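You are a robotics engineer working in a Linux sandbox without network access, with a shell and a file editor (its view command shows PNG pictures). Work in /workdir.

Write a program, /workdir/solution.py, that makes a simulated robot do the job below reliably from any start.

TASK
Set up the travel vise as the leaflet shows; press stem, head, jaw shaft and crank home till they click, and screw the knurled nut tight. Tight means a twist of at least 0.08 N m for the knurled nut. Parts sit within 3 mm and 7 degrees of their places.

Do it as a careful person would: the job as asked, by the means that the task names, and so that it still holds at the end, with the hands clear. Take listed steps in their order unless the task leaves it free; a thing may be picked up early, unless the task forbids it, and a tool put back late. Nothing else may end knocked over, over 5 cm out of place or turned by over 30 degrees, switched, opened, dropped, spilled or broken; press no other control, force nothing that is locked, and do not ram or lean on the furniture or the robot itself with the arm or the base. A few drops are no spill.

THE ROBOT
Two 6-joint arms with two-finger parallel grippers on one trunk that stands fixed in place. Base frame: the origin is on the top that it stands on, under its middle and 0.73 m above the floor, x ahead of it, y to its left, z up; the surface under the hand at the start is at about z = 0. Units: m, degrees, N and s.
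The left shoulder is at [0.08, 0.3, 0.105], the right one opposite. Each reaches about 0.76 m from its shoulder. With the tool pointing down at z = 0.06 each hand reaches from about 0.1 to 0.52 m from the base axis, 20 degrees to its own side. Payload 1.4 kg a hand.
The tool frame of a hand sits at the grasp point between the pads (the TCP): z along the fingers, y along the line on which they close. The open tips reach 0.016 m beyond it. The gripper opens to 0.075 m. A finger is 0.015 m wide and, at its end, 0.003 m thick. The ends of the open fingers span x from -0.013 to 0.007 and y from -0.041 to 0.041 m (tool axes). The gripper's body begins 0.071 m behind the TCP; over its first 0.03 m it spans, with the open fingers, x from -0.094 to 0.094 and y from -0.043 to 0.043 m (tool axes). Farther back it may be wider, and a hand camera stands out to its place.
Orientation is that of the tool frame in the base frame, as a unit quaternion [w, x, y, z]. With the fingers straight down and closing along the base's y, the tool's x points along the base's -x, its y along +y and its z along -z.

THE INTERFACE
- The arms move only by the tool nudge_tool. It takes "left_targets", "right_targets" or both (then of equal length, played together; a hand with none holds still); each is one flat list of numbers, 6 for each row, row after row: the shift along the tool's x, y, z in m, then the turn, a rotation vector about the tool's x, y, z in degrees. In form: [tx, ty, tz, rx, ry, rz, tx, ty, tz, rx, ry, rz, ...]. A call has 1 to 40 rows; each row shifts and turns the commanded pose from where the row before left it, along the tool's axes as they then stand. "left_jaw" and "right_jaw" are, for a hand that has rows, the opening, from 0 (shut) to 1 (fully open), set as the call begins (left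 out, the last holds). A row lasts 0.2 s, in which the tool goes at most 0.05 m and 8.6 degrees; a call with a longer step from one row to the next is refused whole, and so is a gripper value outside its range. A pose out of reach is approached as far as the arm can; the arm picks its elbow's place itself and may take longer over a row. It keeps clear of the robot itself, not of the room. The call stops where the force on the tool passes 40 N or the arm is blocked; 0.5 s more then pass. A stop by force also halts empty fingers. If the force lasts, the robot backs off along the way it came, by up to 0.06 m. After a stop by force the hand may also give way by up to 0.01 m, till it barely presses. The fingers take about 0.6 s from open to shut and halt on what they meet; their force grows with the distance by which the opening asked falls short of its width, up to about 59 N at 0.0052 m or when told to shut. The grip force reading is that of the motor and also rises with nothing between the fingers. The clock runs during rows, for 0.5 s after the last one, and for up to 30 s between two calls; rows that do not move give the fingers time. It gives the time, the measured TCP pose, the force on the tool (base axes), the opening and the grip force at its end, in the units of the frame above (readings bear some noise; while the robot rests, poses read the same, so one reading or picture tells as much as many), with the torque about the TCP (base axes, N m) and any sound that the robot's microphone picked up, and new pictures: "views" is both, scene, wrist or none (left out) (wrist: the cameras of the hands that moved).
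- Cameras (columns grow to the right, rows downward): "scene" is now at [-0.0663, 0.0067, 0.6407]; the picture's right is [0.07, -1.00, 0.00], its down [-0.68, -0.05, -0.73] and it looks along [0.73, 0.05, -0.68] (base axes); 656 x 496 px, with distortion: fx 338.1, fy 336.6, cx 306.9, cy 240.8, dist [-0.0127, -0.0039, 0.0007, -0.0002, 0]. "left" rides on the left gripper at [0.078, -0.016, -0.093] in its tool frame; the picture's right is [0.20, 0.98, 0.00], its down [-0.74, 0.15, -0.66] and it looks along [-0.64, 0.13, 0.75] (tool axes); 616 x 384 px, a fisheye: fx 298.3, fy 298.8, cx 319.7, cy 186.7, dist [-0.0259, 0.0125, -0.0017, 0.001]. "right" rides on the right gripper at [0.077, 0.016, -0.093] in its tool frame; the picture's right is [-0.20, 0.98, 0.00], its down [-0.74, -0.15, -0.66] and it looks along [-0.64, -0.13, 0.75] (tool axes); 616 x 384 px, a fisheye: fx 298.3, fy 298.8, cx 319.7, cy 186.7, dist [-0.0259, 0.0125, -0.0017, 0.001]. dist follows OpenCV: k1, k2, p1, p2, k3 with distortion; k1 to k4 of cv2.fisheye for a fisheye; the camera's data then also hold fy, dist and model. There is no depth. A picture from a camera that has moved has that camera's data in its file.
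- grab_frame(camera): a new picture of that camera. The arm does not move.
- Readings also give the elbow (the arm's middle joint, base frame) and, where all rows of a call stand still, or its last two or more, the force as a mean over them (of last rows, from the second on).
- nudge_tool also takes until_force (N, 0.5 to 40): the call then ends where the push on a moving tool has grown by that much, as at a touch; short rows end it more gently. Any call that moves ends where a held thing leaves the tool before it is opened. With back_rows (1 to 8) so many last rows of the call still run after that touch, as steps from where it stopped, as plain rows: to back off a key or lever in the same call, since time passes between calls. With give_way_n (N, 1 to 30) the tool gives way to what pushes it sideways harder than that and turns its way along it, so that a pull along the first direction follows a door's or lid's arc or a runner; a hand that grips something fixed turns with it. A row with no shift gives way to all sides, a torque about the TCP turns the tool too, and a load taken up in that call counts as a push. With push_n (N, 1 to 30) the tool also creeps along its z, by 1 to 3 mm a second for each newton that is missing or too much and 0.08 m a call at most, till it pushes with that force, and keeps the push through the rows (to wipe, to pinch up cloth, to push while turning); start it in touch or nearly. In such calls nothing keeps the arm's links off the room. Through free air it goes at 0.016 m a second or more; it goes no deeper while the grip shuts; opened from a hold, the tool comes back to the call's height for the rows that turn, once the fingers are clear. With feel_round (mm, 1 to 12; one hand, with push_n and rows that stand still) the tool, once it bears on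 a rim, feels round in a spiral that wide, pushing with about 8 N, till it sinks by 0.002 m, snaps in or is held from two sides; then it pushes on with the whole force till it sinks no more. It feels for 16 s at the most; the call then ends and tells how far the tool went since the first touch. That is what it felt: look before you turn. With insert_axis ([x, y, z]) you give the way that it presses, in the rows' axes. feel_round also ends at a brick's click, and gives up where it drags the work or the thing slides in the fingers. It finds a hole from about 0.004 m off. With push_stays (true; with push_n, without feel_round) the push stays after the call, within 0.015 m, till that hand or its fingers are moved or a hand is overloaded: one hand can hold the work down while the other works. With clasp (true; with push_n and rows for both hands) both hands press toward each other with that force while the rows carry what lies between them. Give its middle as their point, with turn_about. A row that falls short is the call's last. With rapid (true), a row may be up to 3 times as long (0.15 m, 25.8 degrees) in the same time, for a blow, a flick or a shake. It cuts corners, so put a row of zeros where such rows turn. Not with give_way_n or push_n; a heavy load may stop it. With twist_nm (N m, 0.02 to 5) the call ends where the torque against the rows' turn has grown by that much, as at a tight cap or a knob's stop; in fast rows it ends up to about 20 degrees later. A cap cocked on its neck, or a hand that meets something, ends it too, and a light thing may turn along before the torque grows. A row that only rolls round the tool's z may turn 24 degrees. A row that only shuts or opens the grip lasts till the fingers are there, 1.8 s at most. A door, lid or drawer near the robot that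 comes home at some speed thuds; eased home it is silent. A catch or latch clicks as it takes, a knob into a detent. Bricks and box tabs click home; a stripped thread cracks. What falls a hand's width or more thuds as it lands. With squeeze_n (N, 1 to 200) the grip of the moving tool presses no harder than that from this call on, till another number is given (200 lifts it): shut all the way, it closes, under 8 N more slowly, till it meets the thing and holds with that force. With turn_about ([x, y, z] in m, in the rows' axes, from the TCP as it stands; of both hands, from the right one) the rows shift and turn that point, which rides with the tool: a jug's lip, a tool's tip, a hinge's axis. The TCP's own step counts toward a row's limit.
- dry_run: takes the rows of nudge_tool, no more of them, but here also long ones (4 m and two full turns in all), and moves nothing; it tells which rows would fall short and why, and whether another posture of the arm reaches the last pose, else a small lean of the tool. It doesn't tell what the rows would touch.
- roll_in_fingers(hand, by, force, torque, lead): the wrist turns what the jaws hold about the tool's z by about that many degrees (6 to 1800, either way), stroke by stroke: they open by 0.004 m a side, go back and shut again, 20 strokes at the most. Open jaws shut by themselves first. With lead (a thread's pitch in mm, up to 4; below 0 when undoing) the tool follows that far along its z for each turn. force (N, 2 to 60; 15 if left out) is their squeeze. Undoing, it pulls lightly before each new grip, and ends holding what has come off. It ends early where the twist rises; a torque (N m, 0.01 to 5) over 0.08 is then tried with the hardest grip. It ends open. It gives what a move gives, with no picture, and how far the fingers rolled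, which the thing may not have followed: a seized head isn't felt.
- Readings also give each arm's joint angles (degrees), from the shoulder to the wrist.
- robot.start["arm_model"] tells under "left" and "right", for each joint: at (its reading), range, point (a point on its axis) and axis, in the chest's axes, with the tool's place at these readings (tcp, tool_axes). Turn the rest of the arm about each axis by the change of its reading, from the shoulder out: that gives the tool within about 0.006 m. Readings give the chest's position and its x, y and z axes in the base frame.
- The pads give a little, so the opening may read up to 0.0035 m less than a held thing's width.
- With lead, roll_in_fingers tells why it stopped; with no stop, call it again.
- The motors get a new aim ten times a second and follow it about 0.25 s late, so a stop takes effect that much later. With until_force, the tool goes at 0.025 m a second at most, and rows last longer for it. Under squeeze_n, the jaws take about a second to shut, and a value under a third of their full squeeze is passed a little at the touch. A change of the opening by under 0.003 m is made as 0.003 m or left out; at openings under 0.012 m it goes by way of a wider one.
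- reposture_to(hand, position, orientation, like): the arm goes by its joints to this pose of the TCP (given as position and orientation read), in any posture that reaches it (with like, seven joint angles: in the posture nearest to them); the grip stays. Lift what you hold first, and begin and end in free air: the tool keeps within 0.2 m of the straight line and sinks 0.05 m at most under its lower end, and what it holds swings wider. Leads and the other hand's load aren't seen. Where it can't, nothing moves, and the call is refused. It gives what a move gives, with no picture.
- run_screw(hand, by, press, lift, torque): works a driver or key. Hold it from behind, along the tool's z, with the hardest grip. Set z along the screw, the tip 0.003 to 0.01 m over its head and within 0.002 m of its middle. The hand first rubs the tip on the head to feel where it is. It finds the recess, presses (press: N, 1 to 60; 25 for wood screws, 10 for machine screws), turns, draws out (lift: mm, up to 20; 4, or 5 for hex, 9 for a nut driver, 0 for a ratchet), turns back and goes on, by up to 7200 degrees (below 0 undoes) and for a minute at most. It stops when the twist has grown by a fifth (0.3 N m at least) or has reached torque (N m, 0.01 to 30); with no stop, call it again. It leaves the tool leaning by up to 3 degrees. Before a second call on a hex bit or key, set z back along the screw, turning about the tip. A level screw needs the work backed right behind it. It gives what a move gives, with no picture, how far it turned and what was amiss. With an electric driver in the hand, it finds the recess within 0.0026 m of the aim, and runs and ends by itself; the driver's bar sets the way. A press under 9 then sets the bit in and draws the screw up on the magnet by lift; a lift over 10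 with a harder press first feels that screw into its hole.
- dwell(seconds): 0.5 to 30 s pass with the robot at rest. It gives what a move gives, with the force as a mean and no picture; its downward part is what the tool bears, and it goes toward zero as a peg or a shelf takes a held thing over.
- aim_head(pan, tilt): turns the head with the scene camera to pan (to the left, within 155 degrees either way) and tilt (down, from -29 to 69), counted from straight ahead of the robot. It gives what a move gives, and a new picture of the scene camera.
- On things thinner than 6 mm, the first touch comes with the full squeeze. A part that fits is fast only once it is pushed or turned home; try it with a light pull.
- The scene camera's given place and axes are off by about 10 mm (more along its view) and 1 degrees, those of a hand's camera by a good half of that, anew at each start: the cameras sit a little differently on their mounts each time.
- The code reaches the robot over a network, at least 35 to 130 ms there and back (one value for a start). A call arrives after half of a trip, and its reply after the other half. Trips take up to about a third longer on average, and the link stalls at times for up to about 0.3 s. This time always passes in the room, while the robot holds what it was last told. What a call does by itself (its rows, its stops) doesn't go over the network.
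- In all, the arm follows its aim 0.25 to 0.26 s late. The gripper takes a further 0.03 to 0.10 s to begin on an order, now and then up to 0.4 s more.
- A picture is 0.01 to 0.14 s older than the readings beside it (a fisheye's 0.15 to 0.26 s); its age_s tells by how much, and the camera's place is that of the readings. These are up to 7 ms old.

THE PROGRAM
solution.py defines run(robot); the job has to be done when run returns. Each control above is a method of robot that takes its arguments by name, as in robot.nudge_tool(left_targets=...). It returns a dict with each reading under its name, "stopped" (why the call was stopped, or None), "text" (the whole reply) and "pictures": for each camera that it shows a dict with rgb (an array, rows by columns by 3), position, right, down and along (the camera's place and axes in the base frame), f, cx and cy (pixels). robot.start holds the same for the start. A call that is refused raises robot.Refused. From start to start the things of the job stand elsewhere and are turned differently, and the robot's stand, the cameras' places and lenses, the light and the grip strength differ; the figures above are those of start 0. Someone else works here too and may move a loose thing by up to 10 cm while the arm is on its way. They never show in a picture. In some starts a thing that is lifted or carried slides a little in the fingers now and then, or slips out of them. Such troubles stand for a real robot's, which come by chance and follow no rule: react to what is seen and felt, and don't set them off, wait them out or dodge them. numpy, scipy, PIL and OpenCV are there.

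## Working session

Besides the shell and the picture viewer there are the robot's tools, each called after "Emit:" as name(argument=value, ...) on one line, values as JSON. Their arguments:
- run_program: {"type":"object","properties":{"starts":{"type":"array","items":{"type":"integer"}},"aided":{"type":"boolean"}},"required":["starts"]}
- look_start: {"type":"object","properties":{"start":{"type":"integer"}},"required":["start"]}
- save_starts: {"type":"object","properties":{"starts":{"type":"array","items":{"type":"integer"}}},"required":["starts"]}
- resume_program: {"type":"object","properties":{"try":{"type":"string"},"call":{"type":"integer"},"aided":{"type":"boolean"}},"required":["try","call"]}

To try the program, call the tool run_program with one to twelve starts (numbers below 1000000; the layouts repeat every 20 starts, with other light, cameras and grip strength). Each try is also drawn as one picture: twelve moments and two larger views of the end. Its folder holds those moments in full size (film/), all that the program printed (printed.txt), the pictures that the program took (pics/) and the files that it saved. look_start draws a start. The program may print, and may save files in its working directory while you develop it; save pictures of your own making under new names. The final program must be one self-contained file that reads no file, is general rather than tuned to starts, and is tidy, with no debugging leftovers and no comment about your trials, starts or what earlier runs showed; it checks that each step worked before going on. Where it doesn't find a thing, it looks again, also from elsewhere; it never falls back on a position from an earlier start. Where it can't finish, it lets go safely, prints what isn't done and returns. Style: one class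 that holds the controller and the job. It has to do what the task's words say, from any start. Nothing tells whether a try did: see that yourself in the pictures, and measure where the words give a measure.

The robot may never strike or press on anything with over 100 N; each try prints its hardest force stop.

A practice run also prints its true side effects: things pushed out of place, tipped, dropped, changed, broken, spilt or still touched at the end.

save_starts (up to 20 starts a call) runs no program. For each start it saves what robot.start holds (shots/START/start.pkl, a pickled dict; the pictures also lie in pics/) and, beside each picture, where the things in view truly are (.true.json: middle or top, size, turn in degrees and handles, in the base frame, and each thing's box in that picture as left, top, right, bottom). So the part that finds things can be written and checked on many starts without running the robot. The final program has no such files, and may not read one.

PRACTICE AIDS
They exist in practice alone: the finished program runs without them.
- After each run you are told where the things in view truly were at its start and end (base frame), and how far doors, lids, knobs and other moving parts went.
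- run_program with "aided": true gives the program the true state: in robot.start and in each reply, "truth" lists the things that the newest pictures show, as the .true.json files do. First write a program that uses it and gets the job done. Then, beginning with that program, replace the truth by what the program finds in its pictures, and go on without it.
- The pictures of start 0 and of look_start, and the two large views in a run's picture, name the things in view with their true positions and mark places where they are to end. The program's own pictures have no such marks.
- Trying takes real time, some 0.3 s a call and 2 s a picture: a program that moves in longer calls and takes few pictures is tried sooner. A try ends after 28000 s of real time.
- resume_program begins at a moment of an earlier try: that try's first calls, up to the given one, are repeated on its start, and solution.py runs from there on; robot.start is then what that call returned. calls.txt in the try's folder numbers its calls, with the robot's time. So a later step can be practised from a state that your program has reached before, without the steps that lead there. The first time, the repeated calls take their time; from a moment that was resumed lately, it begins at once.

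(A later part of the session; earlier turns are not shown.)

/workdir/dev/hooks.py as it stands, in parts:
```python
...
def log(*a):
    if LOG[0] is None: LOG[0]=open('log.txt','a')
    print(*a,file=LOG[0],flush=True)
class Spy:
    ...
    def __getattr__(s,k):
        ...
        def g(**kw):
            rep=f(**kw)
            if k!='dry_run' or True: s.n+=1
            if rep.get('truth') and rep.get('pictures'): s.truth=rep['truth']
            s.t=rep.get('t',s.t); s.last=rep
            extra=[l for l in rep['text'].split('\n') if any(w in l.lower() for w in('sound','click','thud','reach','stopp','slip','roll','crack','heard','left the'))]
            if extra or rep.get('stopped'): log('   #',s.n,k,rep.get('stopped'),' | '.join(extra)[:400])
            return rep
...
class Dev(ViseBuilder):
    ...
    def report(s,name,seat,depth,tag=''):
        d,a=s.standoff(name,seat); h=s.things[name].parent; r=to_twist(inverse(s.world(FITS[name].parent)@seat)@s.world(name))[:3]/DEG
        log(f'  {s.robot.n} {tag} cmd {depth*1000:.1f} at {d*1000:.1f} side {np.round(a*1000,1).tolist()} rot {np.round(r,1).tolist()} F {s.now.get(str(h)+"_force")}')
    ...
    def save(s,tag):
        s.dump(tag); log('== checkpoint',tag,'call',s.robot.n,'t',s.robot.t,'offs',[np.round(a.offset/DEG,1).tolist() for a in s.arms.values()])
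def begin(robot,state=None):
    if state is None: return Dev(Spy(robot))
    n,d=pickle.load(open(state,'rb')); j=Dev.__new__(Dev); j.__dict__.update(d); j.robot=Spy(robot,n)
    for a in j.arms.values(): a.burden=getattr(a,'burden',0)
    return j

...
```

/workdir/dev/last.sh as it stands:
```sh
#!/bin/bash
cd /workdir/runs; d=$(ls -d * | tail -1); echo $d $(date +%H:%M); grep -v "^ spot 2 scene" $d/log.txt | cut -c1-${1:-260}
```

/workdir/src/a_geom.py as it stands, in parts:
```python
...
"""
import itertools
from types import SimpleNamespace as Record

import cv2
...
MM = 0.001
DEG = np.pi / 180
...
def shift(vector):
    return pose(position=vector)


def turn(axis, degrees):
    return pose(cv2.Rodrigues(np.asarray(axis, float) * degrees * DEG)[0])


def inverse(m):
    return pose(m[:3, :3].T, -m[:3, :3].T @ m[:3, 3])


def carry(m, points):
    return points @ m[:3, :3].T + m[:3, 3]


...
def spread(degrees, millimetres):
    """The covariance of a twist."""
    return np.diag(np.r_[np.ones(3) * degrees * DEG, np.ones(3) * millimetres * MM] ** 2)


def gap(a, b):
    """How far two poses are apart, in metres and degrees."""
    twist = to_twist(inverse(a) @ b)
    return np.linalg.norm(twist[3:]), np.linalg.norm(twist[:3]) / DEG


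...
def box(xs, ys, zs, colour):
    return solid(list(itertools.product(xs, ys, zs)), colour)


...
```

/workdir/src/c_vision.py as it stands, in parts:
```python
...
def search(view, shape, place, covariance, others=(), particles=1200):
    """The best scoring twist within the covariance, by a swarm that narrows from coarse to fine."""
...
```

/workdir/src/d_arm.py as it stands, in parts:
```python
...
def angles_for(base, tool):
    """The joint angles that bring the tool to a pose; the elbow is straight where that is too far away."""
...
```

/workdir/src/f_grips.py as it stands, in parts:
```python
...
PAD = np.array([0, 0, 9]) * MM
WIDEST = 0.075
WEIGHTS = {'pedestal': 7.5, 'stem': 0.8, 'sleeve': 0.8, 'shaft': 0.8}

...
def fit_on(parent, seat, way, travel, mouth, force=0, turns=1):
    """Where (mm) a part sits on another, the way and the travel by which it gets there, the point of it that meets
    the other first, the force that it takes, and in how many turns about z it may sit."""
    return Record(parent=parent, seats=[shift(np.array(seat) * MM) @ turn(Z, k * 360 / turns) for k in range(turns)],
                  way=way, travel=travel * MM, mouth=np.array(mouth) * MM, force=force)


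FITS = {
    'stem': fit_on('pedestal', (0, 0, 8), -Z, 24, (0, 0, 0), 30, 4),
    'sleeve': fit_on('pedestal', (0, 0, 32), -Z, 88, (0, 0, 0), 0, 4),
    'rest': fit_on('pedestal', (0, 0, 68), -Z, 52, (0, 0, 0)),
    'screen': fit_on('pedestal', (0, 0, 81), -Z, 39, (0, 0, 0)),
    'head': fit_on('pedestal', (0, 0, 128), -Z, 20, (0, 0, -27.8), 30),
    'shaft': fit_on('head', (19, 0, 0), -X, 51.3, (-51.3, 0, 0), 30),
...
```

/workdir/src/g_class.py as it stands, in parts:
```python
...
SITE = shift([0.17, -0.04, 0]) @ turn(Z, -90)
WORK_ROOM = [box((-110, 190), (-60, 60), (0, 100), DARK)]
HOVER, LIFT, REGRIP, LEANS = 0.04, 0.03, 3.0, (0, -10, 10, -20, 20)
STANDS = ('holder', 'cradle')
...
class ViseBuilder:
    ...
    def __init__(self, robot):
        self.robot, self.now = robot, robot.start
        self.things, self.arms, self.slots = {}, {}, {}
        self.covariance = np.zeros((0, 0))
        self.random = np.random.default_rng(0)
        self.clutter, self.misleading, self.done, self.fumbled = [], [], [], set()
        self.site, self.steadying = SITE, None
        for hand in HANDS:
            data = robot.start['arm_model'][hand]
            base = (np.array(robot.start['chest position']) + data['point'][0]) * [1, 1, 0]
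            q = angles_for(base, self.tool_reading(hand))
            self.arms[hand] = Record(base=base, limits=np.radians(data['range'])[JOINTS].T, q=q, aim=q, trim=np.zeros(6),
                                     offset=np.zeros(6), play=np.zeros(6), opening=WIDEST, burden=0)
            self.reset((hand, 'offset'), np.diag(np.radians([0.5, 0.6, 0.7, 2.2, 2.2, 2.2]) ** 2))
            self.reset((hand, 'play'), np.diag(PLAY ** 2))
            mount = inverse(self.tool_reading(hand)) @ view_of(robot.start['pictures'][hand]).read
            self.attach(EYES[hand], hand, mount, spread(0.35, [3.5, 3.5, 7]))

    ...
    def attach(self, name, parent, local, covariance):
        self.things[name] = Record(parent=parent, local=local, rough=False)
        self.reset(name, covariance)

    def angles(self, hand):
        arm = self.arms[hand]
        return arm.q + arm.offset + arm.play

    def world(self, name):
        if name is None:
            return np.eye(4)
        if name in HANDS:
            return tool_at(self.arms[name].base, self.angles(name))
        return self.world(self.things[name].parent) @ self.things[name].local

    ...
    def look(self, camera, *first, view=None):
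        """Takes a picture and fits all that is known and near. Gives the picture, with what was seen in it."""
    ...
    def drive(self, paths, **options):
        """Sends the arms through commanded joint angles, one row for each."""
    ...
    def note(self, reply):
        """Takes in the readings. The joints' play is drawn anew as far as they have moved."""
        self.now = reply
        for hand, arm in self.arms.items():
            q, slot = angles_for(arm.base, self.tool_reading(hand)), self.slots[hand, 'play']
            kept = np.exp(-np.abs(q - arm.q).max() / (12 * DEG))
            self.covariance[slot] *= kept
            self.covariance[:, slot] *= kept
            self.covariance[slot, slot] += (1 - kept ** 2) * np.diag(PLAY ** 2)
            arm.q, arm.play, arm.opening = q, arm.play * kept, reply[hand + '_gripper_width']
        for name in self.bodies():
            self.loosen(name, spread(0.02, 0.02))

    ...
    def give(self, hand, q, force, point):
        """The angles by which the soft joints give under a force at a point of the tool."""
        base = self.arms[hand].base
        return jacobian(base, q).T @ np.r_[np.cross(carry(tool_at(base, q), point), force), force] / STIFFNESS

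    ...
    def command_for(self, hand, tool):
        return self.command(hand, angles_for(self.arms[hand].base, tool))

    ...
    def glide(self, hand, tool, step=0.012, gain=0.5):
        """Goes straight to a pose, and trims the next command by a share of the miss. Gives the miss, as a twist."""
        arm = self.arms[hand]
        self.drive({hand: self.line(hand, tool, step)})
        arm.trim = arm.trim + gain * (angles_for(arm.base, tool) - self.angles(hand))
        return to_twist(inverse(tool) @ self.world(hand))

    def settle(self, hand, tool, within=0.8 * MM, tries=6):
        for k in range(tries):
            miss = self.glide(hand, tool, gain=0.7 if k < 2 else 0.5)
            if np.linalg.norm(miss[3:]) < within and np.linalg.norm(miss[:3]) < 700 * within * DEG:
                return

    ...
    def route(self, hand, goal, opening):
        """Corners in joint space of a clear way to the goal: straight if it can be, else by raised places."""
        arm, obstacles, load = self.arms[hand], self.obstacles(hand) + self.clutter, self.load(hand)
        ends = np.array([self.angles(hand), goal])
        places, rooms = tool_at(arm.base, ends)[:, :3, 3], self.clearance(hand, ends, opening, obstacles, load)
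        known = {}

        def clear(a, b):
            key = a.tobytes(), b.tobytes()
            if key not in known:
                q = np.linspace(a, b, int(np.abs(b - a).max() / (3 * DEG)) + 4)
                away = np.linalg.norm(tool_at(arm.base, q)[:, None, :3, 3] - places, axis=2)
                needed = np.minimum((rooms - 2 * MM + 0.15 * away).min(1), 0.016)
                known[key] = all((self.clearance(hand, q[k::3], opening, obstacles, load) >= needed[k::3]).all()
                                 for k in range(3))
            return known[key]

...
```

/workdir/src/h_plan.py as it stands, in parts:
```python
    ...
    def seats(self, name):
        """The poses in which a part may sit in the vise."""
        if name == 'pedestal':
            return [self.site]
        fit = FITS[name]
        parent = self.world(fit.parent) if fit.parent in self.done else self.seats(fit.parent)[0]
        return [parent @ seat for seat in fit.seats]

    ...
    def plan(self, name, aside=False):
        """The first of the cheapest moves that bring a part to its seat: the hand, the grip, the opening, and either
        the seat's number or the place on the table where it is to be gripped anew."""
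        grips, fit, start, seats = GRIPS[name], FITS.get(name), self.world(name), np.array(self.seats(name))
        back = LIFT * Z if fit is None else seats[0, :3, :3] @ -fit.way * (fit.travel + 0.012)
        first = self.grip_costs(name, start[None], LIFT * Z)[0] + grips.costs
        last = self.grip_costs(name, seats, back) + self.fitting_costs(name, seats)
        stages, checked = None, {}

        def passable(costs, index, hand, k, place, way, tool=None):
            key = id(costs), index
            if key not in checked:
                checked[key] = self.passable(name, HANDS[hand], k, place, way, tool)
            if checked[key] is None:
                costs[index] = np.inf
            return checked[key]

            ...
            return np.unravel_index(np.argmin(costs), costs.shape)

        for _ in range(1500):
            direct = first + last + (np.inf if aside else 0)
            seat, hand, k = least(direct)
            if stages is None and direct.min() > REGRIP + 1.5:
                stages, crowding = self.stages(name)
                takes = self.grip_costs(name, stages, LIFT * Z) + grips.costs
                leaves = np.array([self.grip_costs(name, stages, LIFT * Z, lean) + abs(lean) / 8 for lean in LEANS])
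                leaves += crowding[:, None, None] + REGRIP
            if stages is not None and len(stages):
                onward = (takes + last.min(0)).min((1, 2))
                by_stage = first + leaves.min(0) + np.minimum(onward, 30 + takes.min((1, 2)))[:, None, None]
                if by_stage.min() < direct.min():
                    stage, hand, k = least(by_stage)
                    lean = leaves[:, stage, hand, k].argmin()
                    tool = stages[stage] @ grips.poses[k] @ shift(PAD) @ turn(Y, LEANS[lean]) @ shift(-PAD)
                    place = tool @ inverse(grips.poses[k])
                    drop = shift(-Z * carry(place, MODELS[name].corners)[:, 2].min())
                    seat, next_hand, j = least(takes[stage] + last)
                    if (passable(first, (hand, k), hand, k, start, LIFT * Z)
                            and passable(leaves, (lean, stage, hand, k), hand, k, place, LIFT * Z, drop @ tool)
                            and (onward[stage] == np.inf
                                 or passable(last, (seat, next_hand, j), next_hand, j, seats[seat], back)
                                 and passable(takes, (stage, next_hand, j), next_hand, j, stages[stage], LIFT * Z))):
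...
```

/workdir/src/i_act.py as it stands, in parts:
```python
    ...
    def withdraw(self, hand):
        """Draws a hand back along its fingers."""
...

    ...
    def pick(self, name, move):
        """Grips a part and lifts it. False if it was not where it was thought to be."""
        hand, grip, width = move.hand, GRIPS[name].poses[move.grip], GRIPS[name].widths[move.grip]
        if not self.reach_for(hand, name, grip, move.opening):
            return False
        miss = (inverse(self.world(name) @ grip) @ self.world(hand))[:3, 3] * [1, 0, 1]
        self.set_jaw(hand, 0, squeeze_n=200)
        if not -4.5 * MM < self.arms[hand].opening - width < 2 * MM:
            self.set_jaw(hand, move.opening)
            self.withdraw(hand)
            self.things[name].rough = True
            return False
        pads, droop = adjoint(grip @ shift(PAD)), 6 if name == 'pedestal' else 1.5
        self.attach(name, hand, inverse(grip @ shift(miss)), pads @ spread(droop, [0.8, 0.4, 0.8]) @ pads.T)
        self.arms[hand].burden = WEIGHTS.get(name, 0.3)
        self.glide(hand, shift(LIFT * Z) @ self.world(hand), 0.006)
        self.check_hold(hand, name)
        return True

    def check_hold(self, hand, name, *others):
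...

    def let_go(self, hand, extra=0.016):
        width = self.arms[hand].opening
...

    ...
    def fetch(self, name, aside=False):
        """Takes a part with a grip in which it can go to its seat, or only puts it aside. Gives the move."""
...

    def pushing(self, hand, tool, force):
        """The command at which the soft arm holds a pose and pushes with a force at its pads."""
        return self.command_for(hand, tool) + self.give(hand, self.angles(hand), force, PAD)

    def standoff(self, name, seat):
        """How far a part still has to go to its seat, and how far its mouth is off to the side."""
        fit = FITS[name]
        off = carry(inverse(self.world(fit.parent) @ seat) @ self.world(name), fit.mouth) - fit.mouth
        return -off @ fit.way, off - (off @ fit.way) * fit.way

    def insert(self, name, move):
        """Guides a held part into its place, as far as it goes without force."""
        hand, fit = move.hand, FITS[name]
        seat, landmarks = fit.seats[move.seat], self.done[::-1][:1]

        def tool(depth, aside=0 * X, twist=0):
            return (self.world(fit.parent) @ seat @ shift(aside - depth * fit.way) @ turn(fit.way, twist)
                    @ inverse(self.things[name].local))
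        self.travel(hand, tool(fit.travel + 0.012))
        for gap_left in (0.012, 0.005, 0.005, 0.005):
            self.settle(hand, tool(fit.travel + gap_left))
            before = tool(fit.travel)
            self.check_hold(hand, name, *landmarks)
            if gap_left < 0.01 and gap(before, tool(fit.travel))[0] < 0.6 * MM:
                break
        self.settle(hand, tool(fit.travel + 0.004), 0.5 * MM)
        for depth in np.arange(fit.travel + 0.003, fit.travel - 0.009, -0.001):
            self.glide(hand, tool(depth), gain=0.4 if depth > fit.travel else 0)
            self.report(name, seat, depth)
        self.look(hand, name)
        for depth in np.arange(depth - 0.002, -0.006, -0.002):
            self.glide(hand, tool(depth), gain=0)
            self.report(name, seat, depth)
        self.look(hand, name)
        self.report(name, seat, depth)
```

Emit:
resume_program(try="runs/010_start0", call=2)

```text
start 0: the program ran to its end; ended at 58 s after 31 calls; force stops 1, the hardest at 43 N; side effects: none; picture: runs/016_start0/film.png
truly, at the start (base frame, m): vise pedestal middle [0.458, -0.019, 0.016], turned -177.0 degrees; brass sleeve middle [0.467, 0.079, 0.018], turned -114.0 degrees; bobbin rest middle [0.292, 0.137, 0.023], turned 70.0 degrees; sight screen middle [0.45, -0.23, 0.033], turned 129.0 degrees; square stem middle [0.485, 0.17, 0.06], turned -90.0 degrees; vise head middle [0.345, -0.186, 0.011], turned -93.0 degrees; jaw shaft middle [0.305, -0.03, 0.024], turned 90.0 degrees; rotary crank middle [0.421, 0.211, 0.008], turned 131.0 degrees; knurled nut middle [0.373, -0.12, 0.007], turned -169.0 degrees; sun gear middle [0.39, 0.315, 0.021], turned -80.0 degrees; crank knob middle [0.318,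 0.312, 0.01], turned -90.0 degrees; planet gear middle [0.475, 0.325, 0.006], turned -67.0 degrees; planet gear middle [0.405, 0.39, 0.006], turned -44.0 degrees; crank arm middle [0.314, 0.397, 0.009], turned -102.0 degrees; planet gear middle [0.485, 0.405, 0.006], turned -90.0 degrees; pin cap middle [0.303, 0.49, 0.006], turned -90.0 degrees
truly, at the end (base frame, m): vise pedestal middle [0.458, -0.019, 0.016], turned -177.0 degrees; brass sleeve middle [0.467, 0.079, 0.018], turned -114.0 degrees; bobbin rest middle [0.292, 0.137, 0.023], turned 70.0 degrees; sight screen middle [0.45, -0.23, 0.033], turned 129.0 degrees; square stem middle [0.485, 0.17, 0.06], turned -90.0 degrees; vise head middle [0.345, -0.186, 0.011], turned -93.0 degrees; jaw shaft middle [0.305, -0.03, 0.024], turned 90.0 degrees; rotary crank middle [0.421, 0.211, 0.008], turned 131.0 degrees; knurled nut middle [0.373, -0.12, 0.007], turned -169.0 degrees; crank knob middle [0.318, 0.312, 0.01], turned -90.0 degrees; sun gear middle [0.39, 0.315, 0.021], turned -80.0 degrees; travel vise leaflet middle [0.644, -0.02, 0.133], turned -90.0 degrees
```

```bash
/workdir/dev/last.sh 300
```

```text
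016_start0 23:48
 jaw 10 left 22 -> 22.4 0.0
left tilt 90 [-56. -15. 166. -60. 124.  -0.]
  right 10 limit x -0.02500000000000012 clear [29.93] every row is in reach
  right 25 limit x -0.02500000000000012 clear [16.92] every row is in reach
  right 40 limit x -0.02500000000000012 clear [4.28] every row is in reach
 jaw 22 left 22 -> 22.4 0.1
left tilt 60 [-62. -20. 137.   7. 114.  15.]
  right 10 limit x 0.04499999999999994 clear [-22.5] right hand would fall short: row 13, 14, 15, 16, 17, 18, 19, 20, 21, 22, 23, 24, 25, 26, 27 (row 13: the arm would meet 
  right 25 limit x -0.010000000000000106 clear [-22.5] right hand would fall short: row 24, 25, 26, 27 (row 24: the arm would meet the other arm; short by 0.003 m and 0.0 degr
  right 40 limit x -0.02500000000000012 clear [4.28] every row is in reach
   # 27 nudge_tool stopped in row 23 (left hand): the force on the tool passed its limit at 43 N (the readings are from after the stop); the commanded pose is now the measured one stopped in row 23 (left hand): the force on the tool passed its limit at 43 N (the readings are from after the stop); th
Traceback (most recent call last):
  File "solution.py", line 13, in run
    j.steadying='left'; j.travel('left',tool(0,lt,-1),.022); j.settle('left',tool(0,lt,-1)); j.set_jaw('left',lo)
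                        ~~~~~~~~^^^^^^^^^^^^^^^^^^^^^^^^^^^
  File "/tmp/src_1501599980.py", line 1246, in travel
    self.drive({hand: self.rows_along(hand, corners, 0.6 if self.held(hand) else 0.9)}, **jaw)
    ~~~~~~~~~~^^^^^^^^^^^^^^^^^^^^^^^^^^^^^^^^^^^^^^^^^^^^^^^^^^^^^^^^^^^^^^^^^^^^^^^^^^^^^^^^
  File "/tmp/src_1501599980.py", line 1077, in drive
    raise RuntimeError(self.now['stopped'] or 'a pose was out of reach')
RuntimeError: stopped in row 23 (left hand): the force on the tool passed its limit at 43 N (the readings are from after the stop); the commanded pose is now the measured one
```

```bash
cd /workdir; python - <<'E'
s=open('src/i_act.py').read()
a=s.index("    def pushing(self")
s=s[:a]+'''    def standoff(self, name, seat):
        """How far a part still has to go to its seat, and how far its mouth is off to the side."""
        fit = FITS[name]
        off = carry(inverse(self.world(fit.parent) @ seat) @ self.world(name), fit.mouth) - fit.mouth
        return -off @ fit.way, np.linalg.norm(off - (off @ fit.way) * fit.way)

    def holding(self, name, seat, depth, aside=0 * X, twist=0):
        """The tool's pose that holds a part at this depth before its seat."""
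        fit = FITS[name]
        return (self.world(fit.parent) @ seat @ shift(aside - depth * fit.way) @ turn(fit.way, twist)
                @ inverse(self.things[name].local))

    def push(self, hand, tool, force, rows=2):
        """Holds a pose and pushes with a force at the pads; a hand that steadies the vise pushes back."""
        aims = {hand: self.command_for(hand, tool) + self.give(hand, self.angles(hand), force, PAD)}
        if self.steadying:
            aims[self.steadying] = self.steady_aim + self.give(self.steadying, self.angles(self.steadying), -force, PAD)
        rows = max(rows, *(int(np.abs(aim - self.arms[h].aim).max() / (3 * DEG)) + 1 for h, aim in aims.items()))
        self.drive({h: np.linspace(self.arms[h].aim, aim, rows + 1)[1:] for h, aim in aims.items()})

    def feed(self, name, seat, until, step, most, aside=0 * X):
        """Moves a held part on toward its seat. Where it catches, the push grows to some newtons and it is wiggled."""
        hand, fit = self.things[name].parent, FITS[name]
        axes = (self.world(fit.parent) @ seat)[:3, :3]
        force, stalls, depth = 0, 0, self.standoff(name, seat)[0]
        while depth > until and stalls < 9:
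            wiggle = stalls > 3 and depth > HOME
            sideways = wiggle * 2 * turn(fit.way, 145 * stalls)[:3, :3] @ Y
            self.push(hand, self.holding(name, seat, depth - step, aside, wiggle * 3 * (-1) ** stalls),
                      axes @ (force * fit.way + sideways))
            now = self.standoff(name, seat)[0]
            self.report(name, seat, depth - step, f'F{force}')
            if depth - now > 0.8 * MM:
                depth, stalls, force = now, 0, max(force - 0.5, 0)
            elif depth < HOME and stalls > 1:
                break
            else:
                stalls, force = stalls + 1, min(force + 1.2, most)
        return depth

    def align(self, name, seat, aside):
        """Brings a held part in line with its place, a little short of it."""
        hand, travel = self.things[name].parent, FITS[name].travel
        for distance in (0.012, 0.005, 0.005, 0.005):
            self.settle(hand, self.holding(name, seat, travel + distance))
            before = self.holding(name, seat, travel)
            self.check_hold(hand, name)
            if self.steadying:
                self.look(self.steadying, name)
            if distance < 0.01 and gap(before, self.holding(name, seat, travel))[0] < 0.6 * MM:
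                break
        self.settle(hand, self.holding(name, seat, travel + 0.004, aside), 0.6 * MM)
        for distance in (3, 2, 1, 0):
            self.glide(hand, self.holding(name, seat, travel + distance * MM, aside), gain=0.4)

    def insert(self, name, seat):
        """Guides a held part into its place, as far as it goes without force."""
        hand, fit = self.things[name].parent, FITS[name]
        for k in range(8):
            aside = (k > 1) * 1.3 * MM * turn(fit.way, 120 * k + 60 * (k > 4))[:3, :3] @ Y
            self.align(name, seat, aside)
            self.feed(name, seat, fit.travel - 5 * MM, 2.5 * MM, 4, aside)
            self.check_hold(hand, name)
            depth, off = self.standoff(name, seat)
            if depth < fit.travel - 3.5 * MM and off < 3 * MM:
                if self.feed(name, seat, 0, 5 * MM, 9) > HOME:
                    raise RuntimeError(f'the {name} jammed')
                return
            self.push(hand, self.holding(name, seat, fit.travel + 0.006), 0 * X)
        raise RuntimeError(f'the {name} did not go in')

    def press(self, name, seat):
        """Pushes a part home with a growing force, until it clicks."""
        hand, fit = self.things[name].parent, FITS[name]
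        way, tool = (self.world(fit.parent) @ seat)[:3, :3] @ fit.way, self.holding(name, seat, 0)
        for force in (8, 12, 16, 20, 23, 26, 29, 32, 35):
            self.push(hand, tool, force * way, 3)
            self.report(name, seat, 0, f'F{force}')
            if name in self.clicked:
                break
        self.push(hand, tool, 0 * X, 6)
        if name not in self.clicked:
            raise RuntimeError(f'the {name} did not click')

    def leave(self, name, seat):
        """Lets go of a part in the vise and looks whether it sits right."""
        hand, fit = self.things[name].parent, FITS[name]
        self.push(hand, self.world(hand), 0 * X)
        self.let_go(hand)
        self.attach(name, fit.parent, seat, spread(3, 1 + 3 * np.abs(fit.way)))
        self.withdraw(hand)
        seen = self.look(hand, name).seen[name]
        self.report(name, seat, 0, f'left {seen}')
'''
s=s.replace('''            miss = (inverse''','''            miss = (inverse''')
open('src/i_act.py','w').write(s)
s=open('src/g_class.py').read()
s=s.replace("        self.site, self.steadying = SITE, None\n","        self.site, self.steadying, self.steady_aim, self.clicked = SITE, None, None, set()\n")
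s=s.replace('''        self.now = reply
''','''        self.now = reply
        if re.search('heard:.*(snap|click)', reply['text']):
            self.clicked.update(filter(None, map(self.held, HANDS)))
''')
s=s.replace("HOVER, LIFT, REGRIP, LEANS = 0.04, 0.03, 3.0, (0, -10, 10, -20, 20)","HOVER, LIFT, HOME, REGRIP = 0.04, 0.03, 0.005, 3.0")
s=s.replace("        known = {}\n","        known = {}\n        if rooms[1] < -3 * MM:\n            return None\n")
s=s.replace("box((-110, 190)","box((-135, 190)")
open('src/g_class.py','w').write(s)
s=open('src/a_geom.py').read()
s=s.replace("import itertools\n","import itertools\nimport re\n")
open('src/a_geom.py','w').write(s)
s=open('src/f_grips.py').read()
s=s.replace("fit_on('pedestal', (0, 0, 8), -Z, 24,","fit_on('pedestal', (0, 0, 10), -Z, 22,").replace("-Z, 88,","-Z, 90,").replace("-Z, 52,","-Z, 54,").replace("-Z, 39,","-Z, 41,").replace("(0, 0, 128), -Z, 20,","(0, 0, 132), -Z, 17.8,")
s=s.replace("WEIGHTS =","LEANS = {'crank': 40, 'nut': 30, 'rest': 20, 'screen': 20, 'sleeve': 20, 'head': 10}\nWEIGHTS =")
open('src/f_grips.py','w').write(s)
s=open('src/h_plan.py').read()
s=s.replace("for lean in LEANS])","for lean in leans])").replace("LEANS[lean]","leans[lean]")
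s=s.replace("        stages, checked = None, {}\n","        stages, checked, leans = None, {}, range(-LEANS.get(name, 0), LEANS.get(name, 0) + 1, 10)\n")
open('src/h_plan.py','w').write(s)
s=open('dev/hooks.py').read()
s=s.replace("        d,a=s.standoff(name,seat);","        d,a=s.standoff(name,seat); f=FITS[name]; a=carry(inverse(s.world(f.parent)@seat)@s.world(name),f.mouth)-f.mouth; a=a[np.abs(f.way)<.5];")
s=s.replace("    for a in j.arms.values(): a.burden=getattr(a,'burden',0)\n","    for k,v in dict(clicked=set()).items(): j.__dict__.setdefault(k,v)\n")
s=s.replace("('sound','click',","('sound','click',")
open('dev/hooks.py','w').write(s)
E
cd dev; cat > t13.py <<'E'
from env import *
base=np.array([.06,-.3,0])
for z in (.165,.17,.175):
  print('z',z)
  for r in (.14,.18,.22,.26,.30):
    print(' r',r,[round(angles_for(base,shift(base+[r,0,z])@turn(Y,180)@turn(Z,a))[3]/DEG) for a in (-110,-90,-60,-30,0,30,60,90,110)])
E
python t13.py
cat > /workdir/solution.py <<'E'
import sys; sys.path.insert(0,'/workdir/dev')
from hooks import *
def run(robot):
    j=begin(robot,'/workdir/runs/012_start0/state_pedestal.pkl')
    try:
        for name in ('stem','sleeve','rest','screen','head'):
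            m=j.fetch(name); fit=FITS[name]; seat=fit.seats[m.seat]; j.seat=seat; j.save(name+'held')
            j.travel(m.hand,j.holding(name,seat,fit.travel+.012)); j.insert(name,seat)
            if fit.force: j.press(name,seat)
            j.leave(name,seat); j.done.append(name); j.save(name)
    except Exception:
        import traceback; log(traceback.format_exc())
E
```

```text
z 0.165
 r 0.14 [93, 91, 89, 88, 88, 88, 89, 91, 93]
 r 0.18 [89, 88, 86, 86, 85, 86, 86, 88, 89]
 r 0.22 [86, 85, 85, 85, 85, 85, 85, 85, 86]
 r 0.26 [85, 85, 85, 85, 85, 85, 85, 85, 85]
 r 0.3 [85, 85, 86, 87, 87, 87, 86, 85, 85]
z 0.17
 r 0.14 [94, 92, 90, 89, 89, 89, 90, 92, 94]
 r 0.18 [90, 89, 87, 87, 86, 87, 87, 89, 90]
 r 0.22 [87, 86, 86, 86, 86, 86, 86, 86, 87]
 r 0.26 [86, 86, 86, 86, 86, 86, 86, 86, 86]
 r 0.3 [86, 86, 87, 88, 88, 88, 87, 86, 86]
z 0.175
 r 0.14 [95, 93, 91, 90, 90, 90, 91, 93, 95]
 r 0.18 [91, 90, 88, 88, 88, 88, 88, 90, 91]
 r 0.22 [88, 88, 87, 87, 87, 87, 87, 88, 88]
 r 0.26 [87, 87, 87, 87, 87, 87, 87, 87, 87]
 r 0.3 [87, 87, 88, 89, 90, 89, 88, 87, 87]
```

Emit:
resume_program(try="runs/012_start0", call=37)

```text
start 0: the program ran to its end; ended at 423 s after 323 calls; force stops 0; side effects: none; picture: runs/017_start0/film.png
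truly, at the start (base frame, m): vise pedestal middle [0.458, -0.019, 0.016], turned -177.0 degrees; brass sleeve middle [0.467, 0.079, 0.018], turned -114.0 degrees; bobbin rest middle [0.292, 0.137, 0.023], turned 70.0 degrees; sight screen middle [0.45, -0.23, 0.033], turned 129.0 degrees; square stem middle [0.485, 0.17, 0.06], turned -90.0 degrees; vise head middle [0.345, -0.186, 0.011], turned -93.0 degrees; jaw shaft middle [0.305, -0.03, 0.024], turned 90.0 degrees; rotary crank middle [0.421, 0.211, 0.008], turned 131.0 degrees; knurled nut middle [0.373, -0.12, 0.007], turned -169.0 degrees; sun gear middle [0.39, 0.315, 0.021], turned -80.0 degrees; crank knob middle [0.318, 0.312, 0.01], turned -90.0 degrees; planet gear middle [0.475, 0.325, 0.006], turned -67.0 degrees; planet gear middle [0.405, 0.39, 0.006], turned -44.0 degrees; crank arm middle [0.314, 0.397, 0.009], turned -102.0 degrees; planet gear middle [0.485, 0.405, 0.006], turned -90.0 degrees; pin cap middle [0.303, 0.49, 0.006], turned -90.0 degrees
truly, at the end (base frame, m): vise pedestal middle [0.179, -0.073, 0.016], turned -88.0 degrees; brass sleeve middle [0.178, -0.038, 0.05], turned -178.0 degrees; bobbin rest middle [0.179, -0.102, 0.089], turned -88.0 degrees; sight screen middle [0.45, -0.23, 0.033], turned 129.0 degrees; square stem middle [0.178, -0.038, 0.066], turned -178.0 degrees; vise head middle [0.345, -0.186, 0.011], turned -93.0 degrees; jaw shaft middle [0.305, -0.03, 0.024], turned 90.0 degrees; rotary crank middle [0.421, 0.211, 0.008], turned 131.0 degrees; knurled nut middle [0.373, -0.12, 0.007], turned -169.0 degrees; sun gear middle [0.39, 0.315, 0.021], turned -80.0 degrees; planet gear middle [0.405, 0.39, 0.006], turned -44.0 degrees; planet gear middle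 [0.475, 0.325, 0.006], turned -67.0 degrees; planet gear middle [0.485, 0.405, 0.006], turned -90.0 degrees; crank knob middle [0.318, 0.312, 0.01], turned -90.0 degrees; crank arm middle [0.314, 0.397, 0.009], turned -102.0 degrees; pin cap middle [0.303, 0.49, 0.006], turned -90.0 degrees
```

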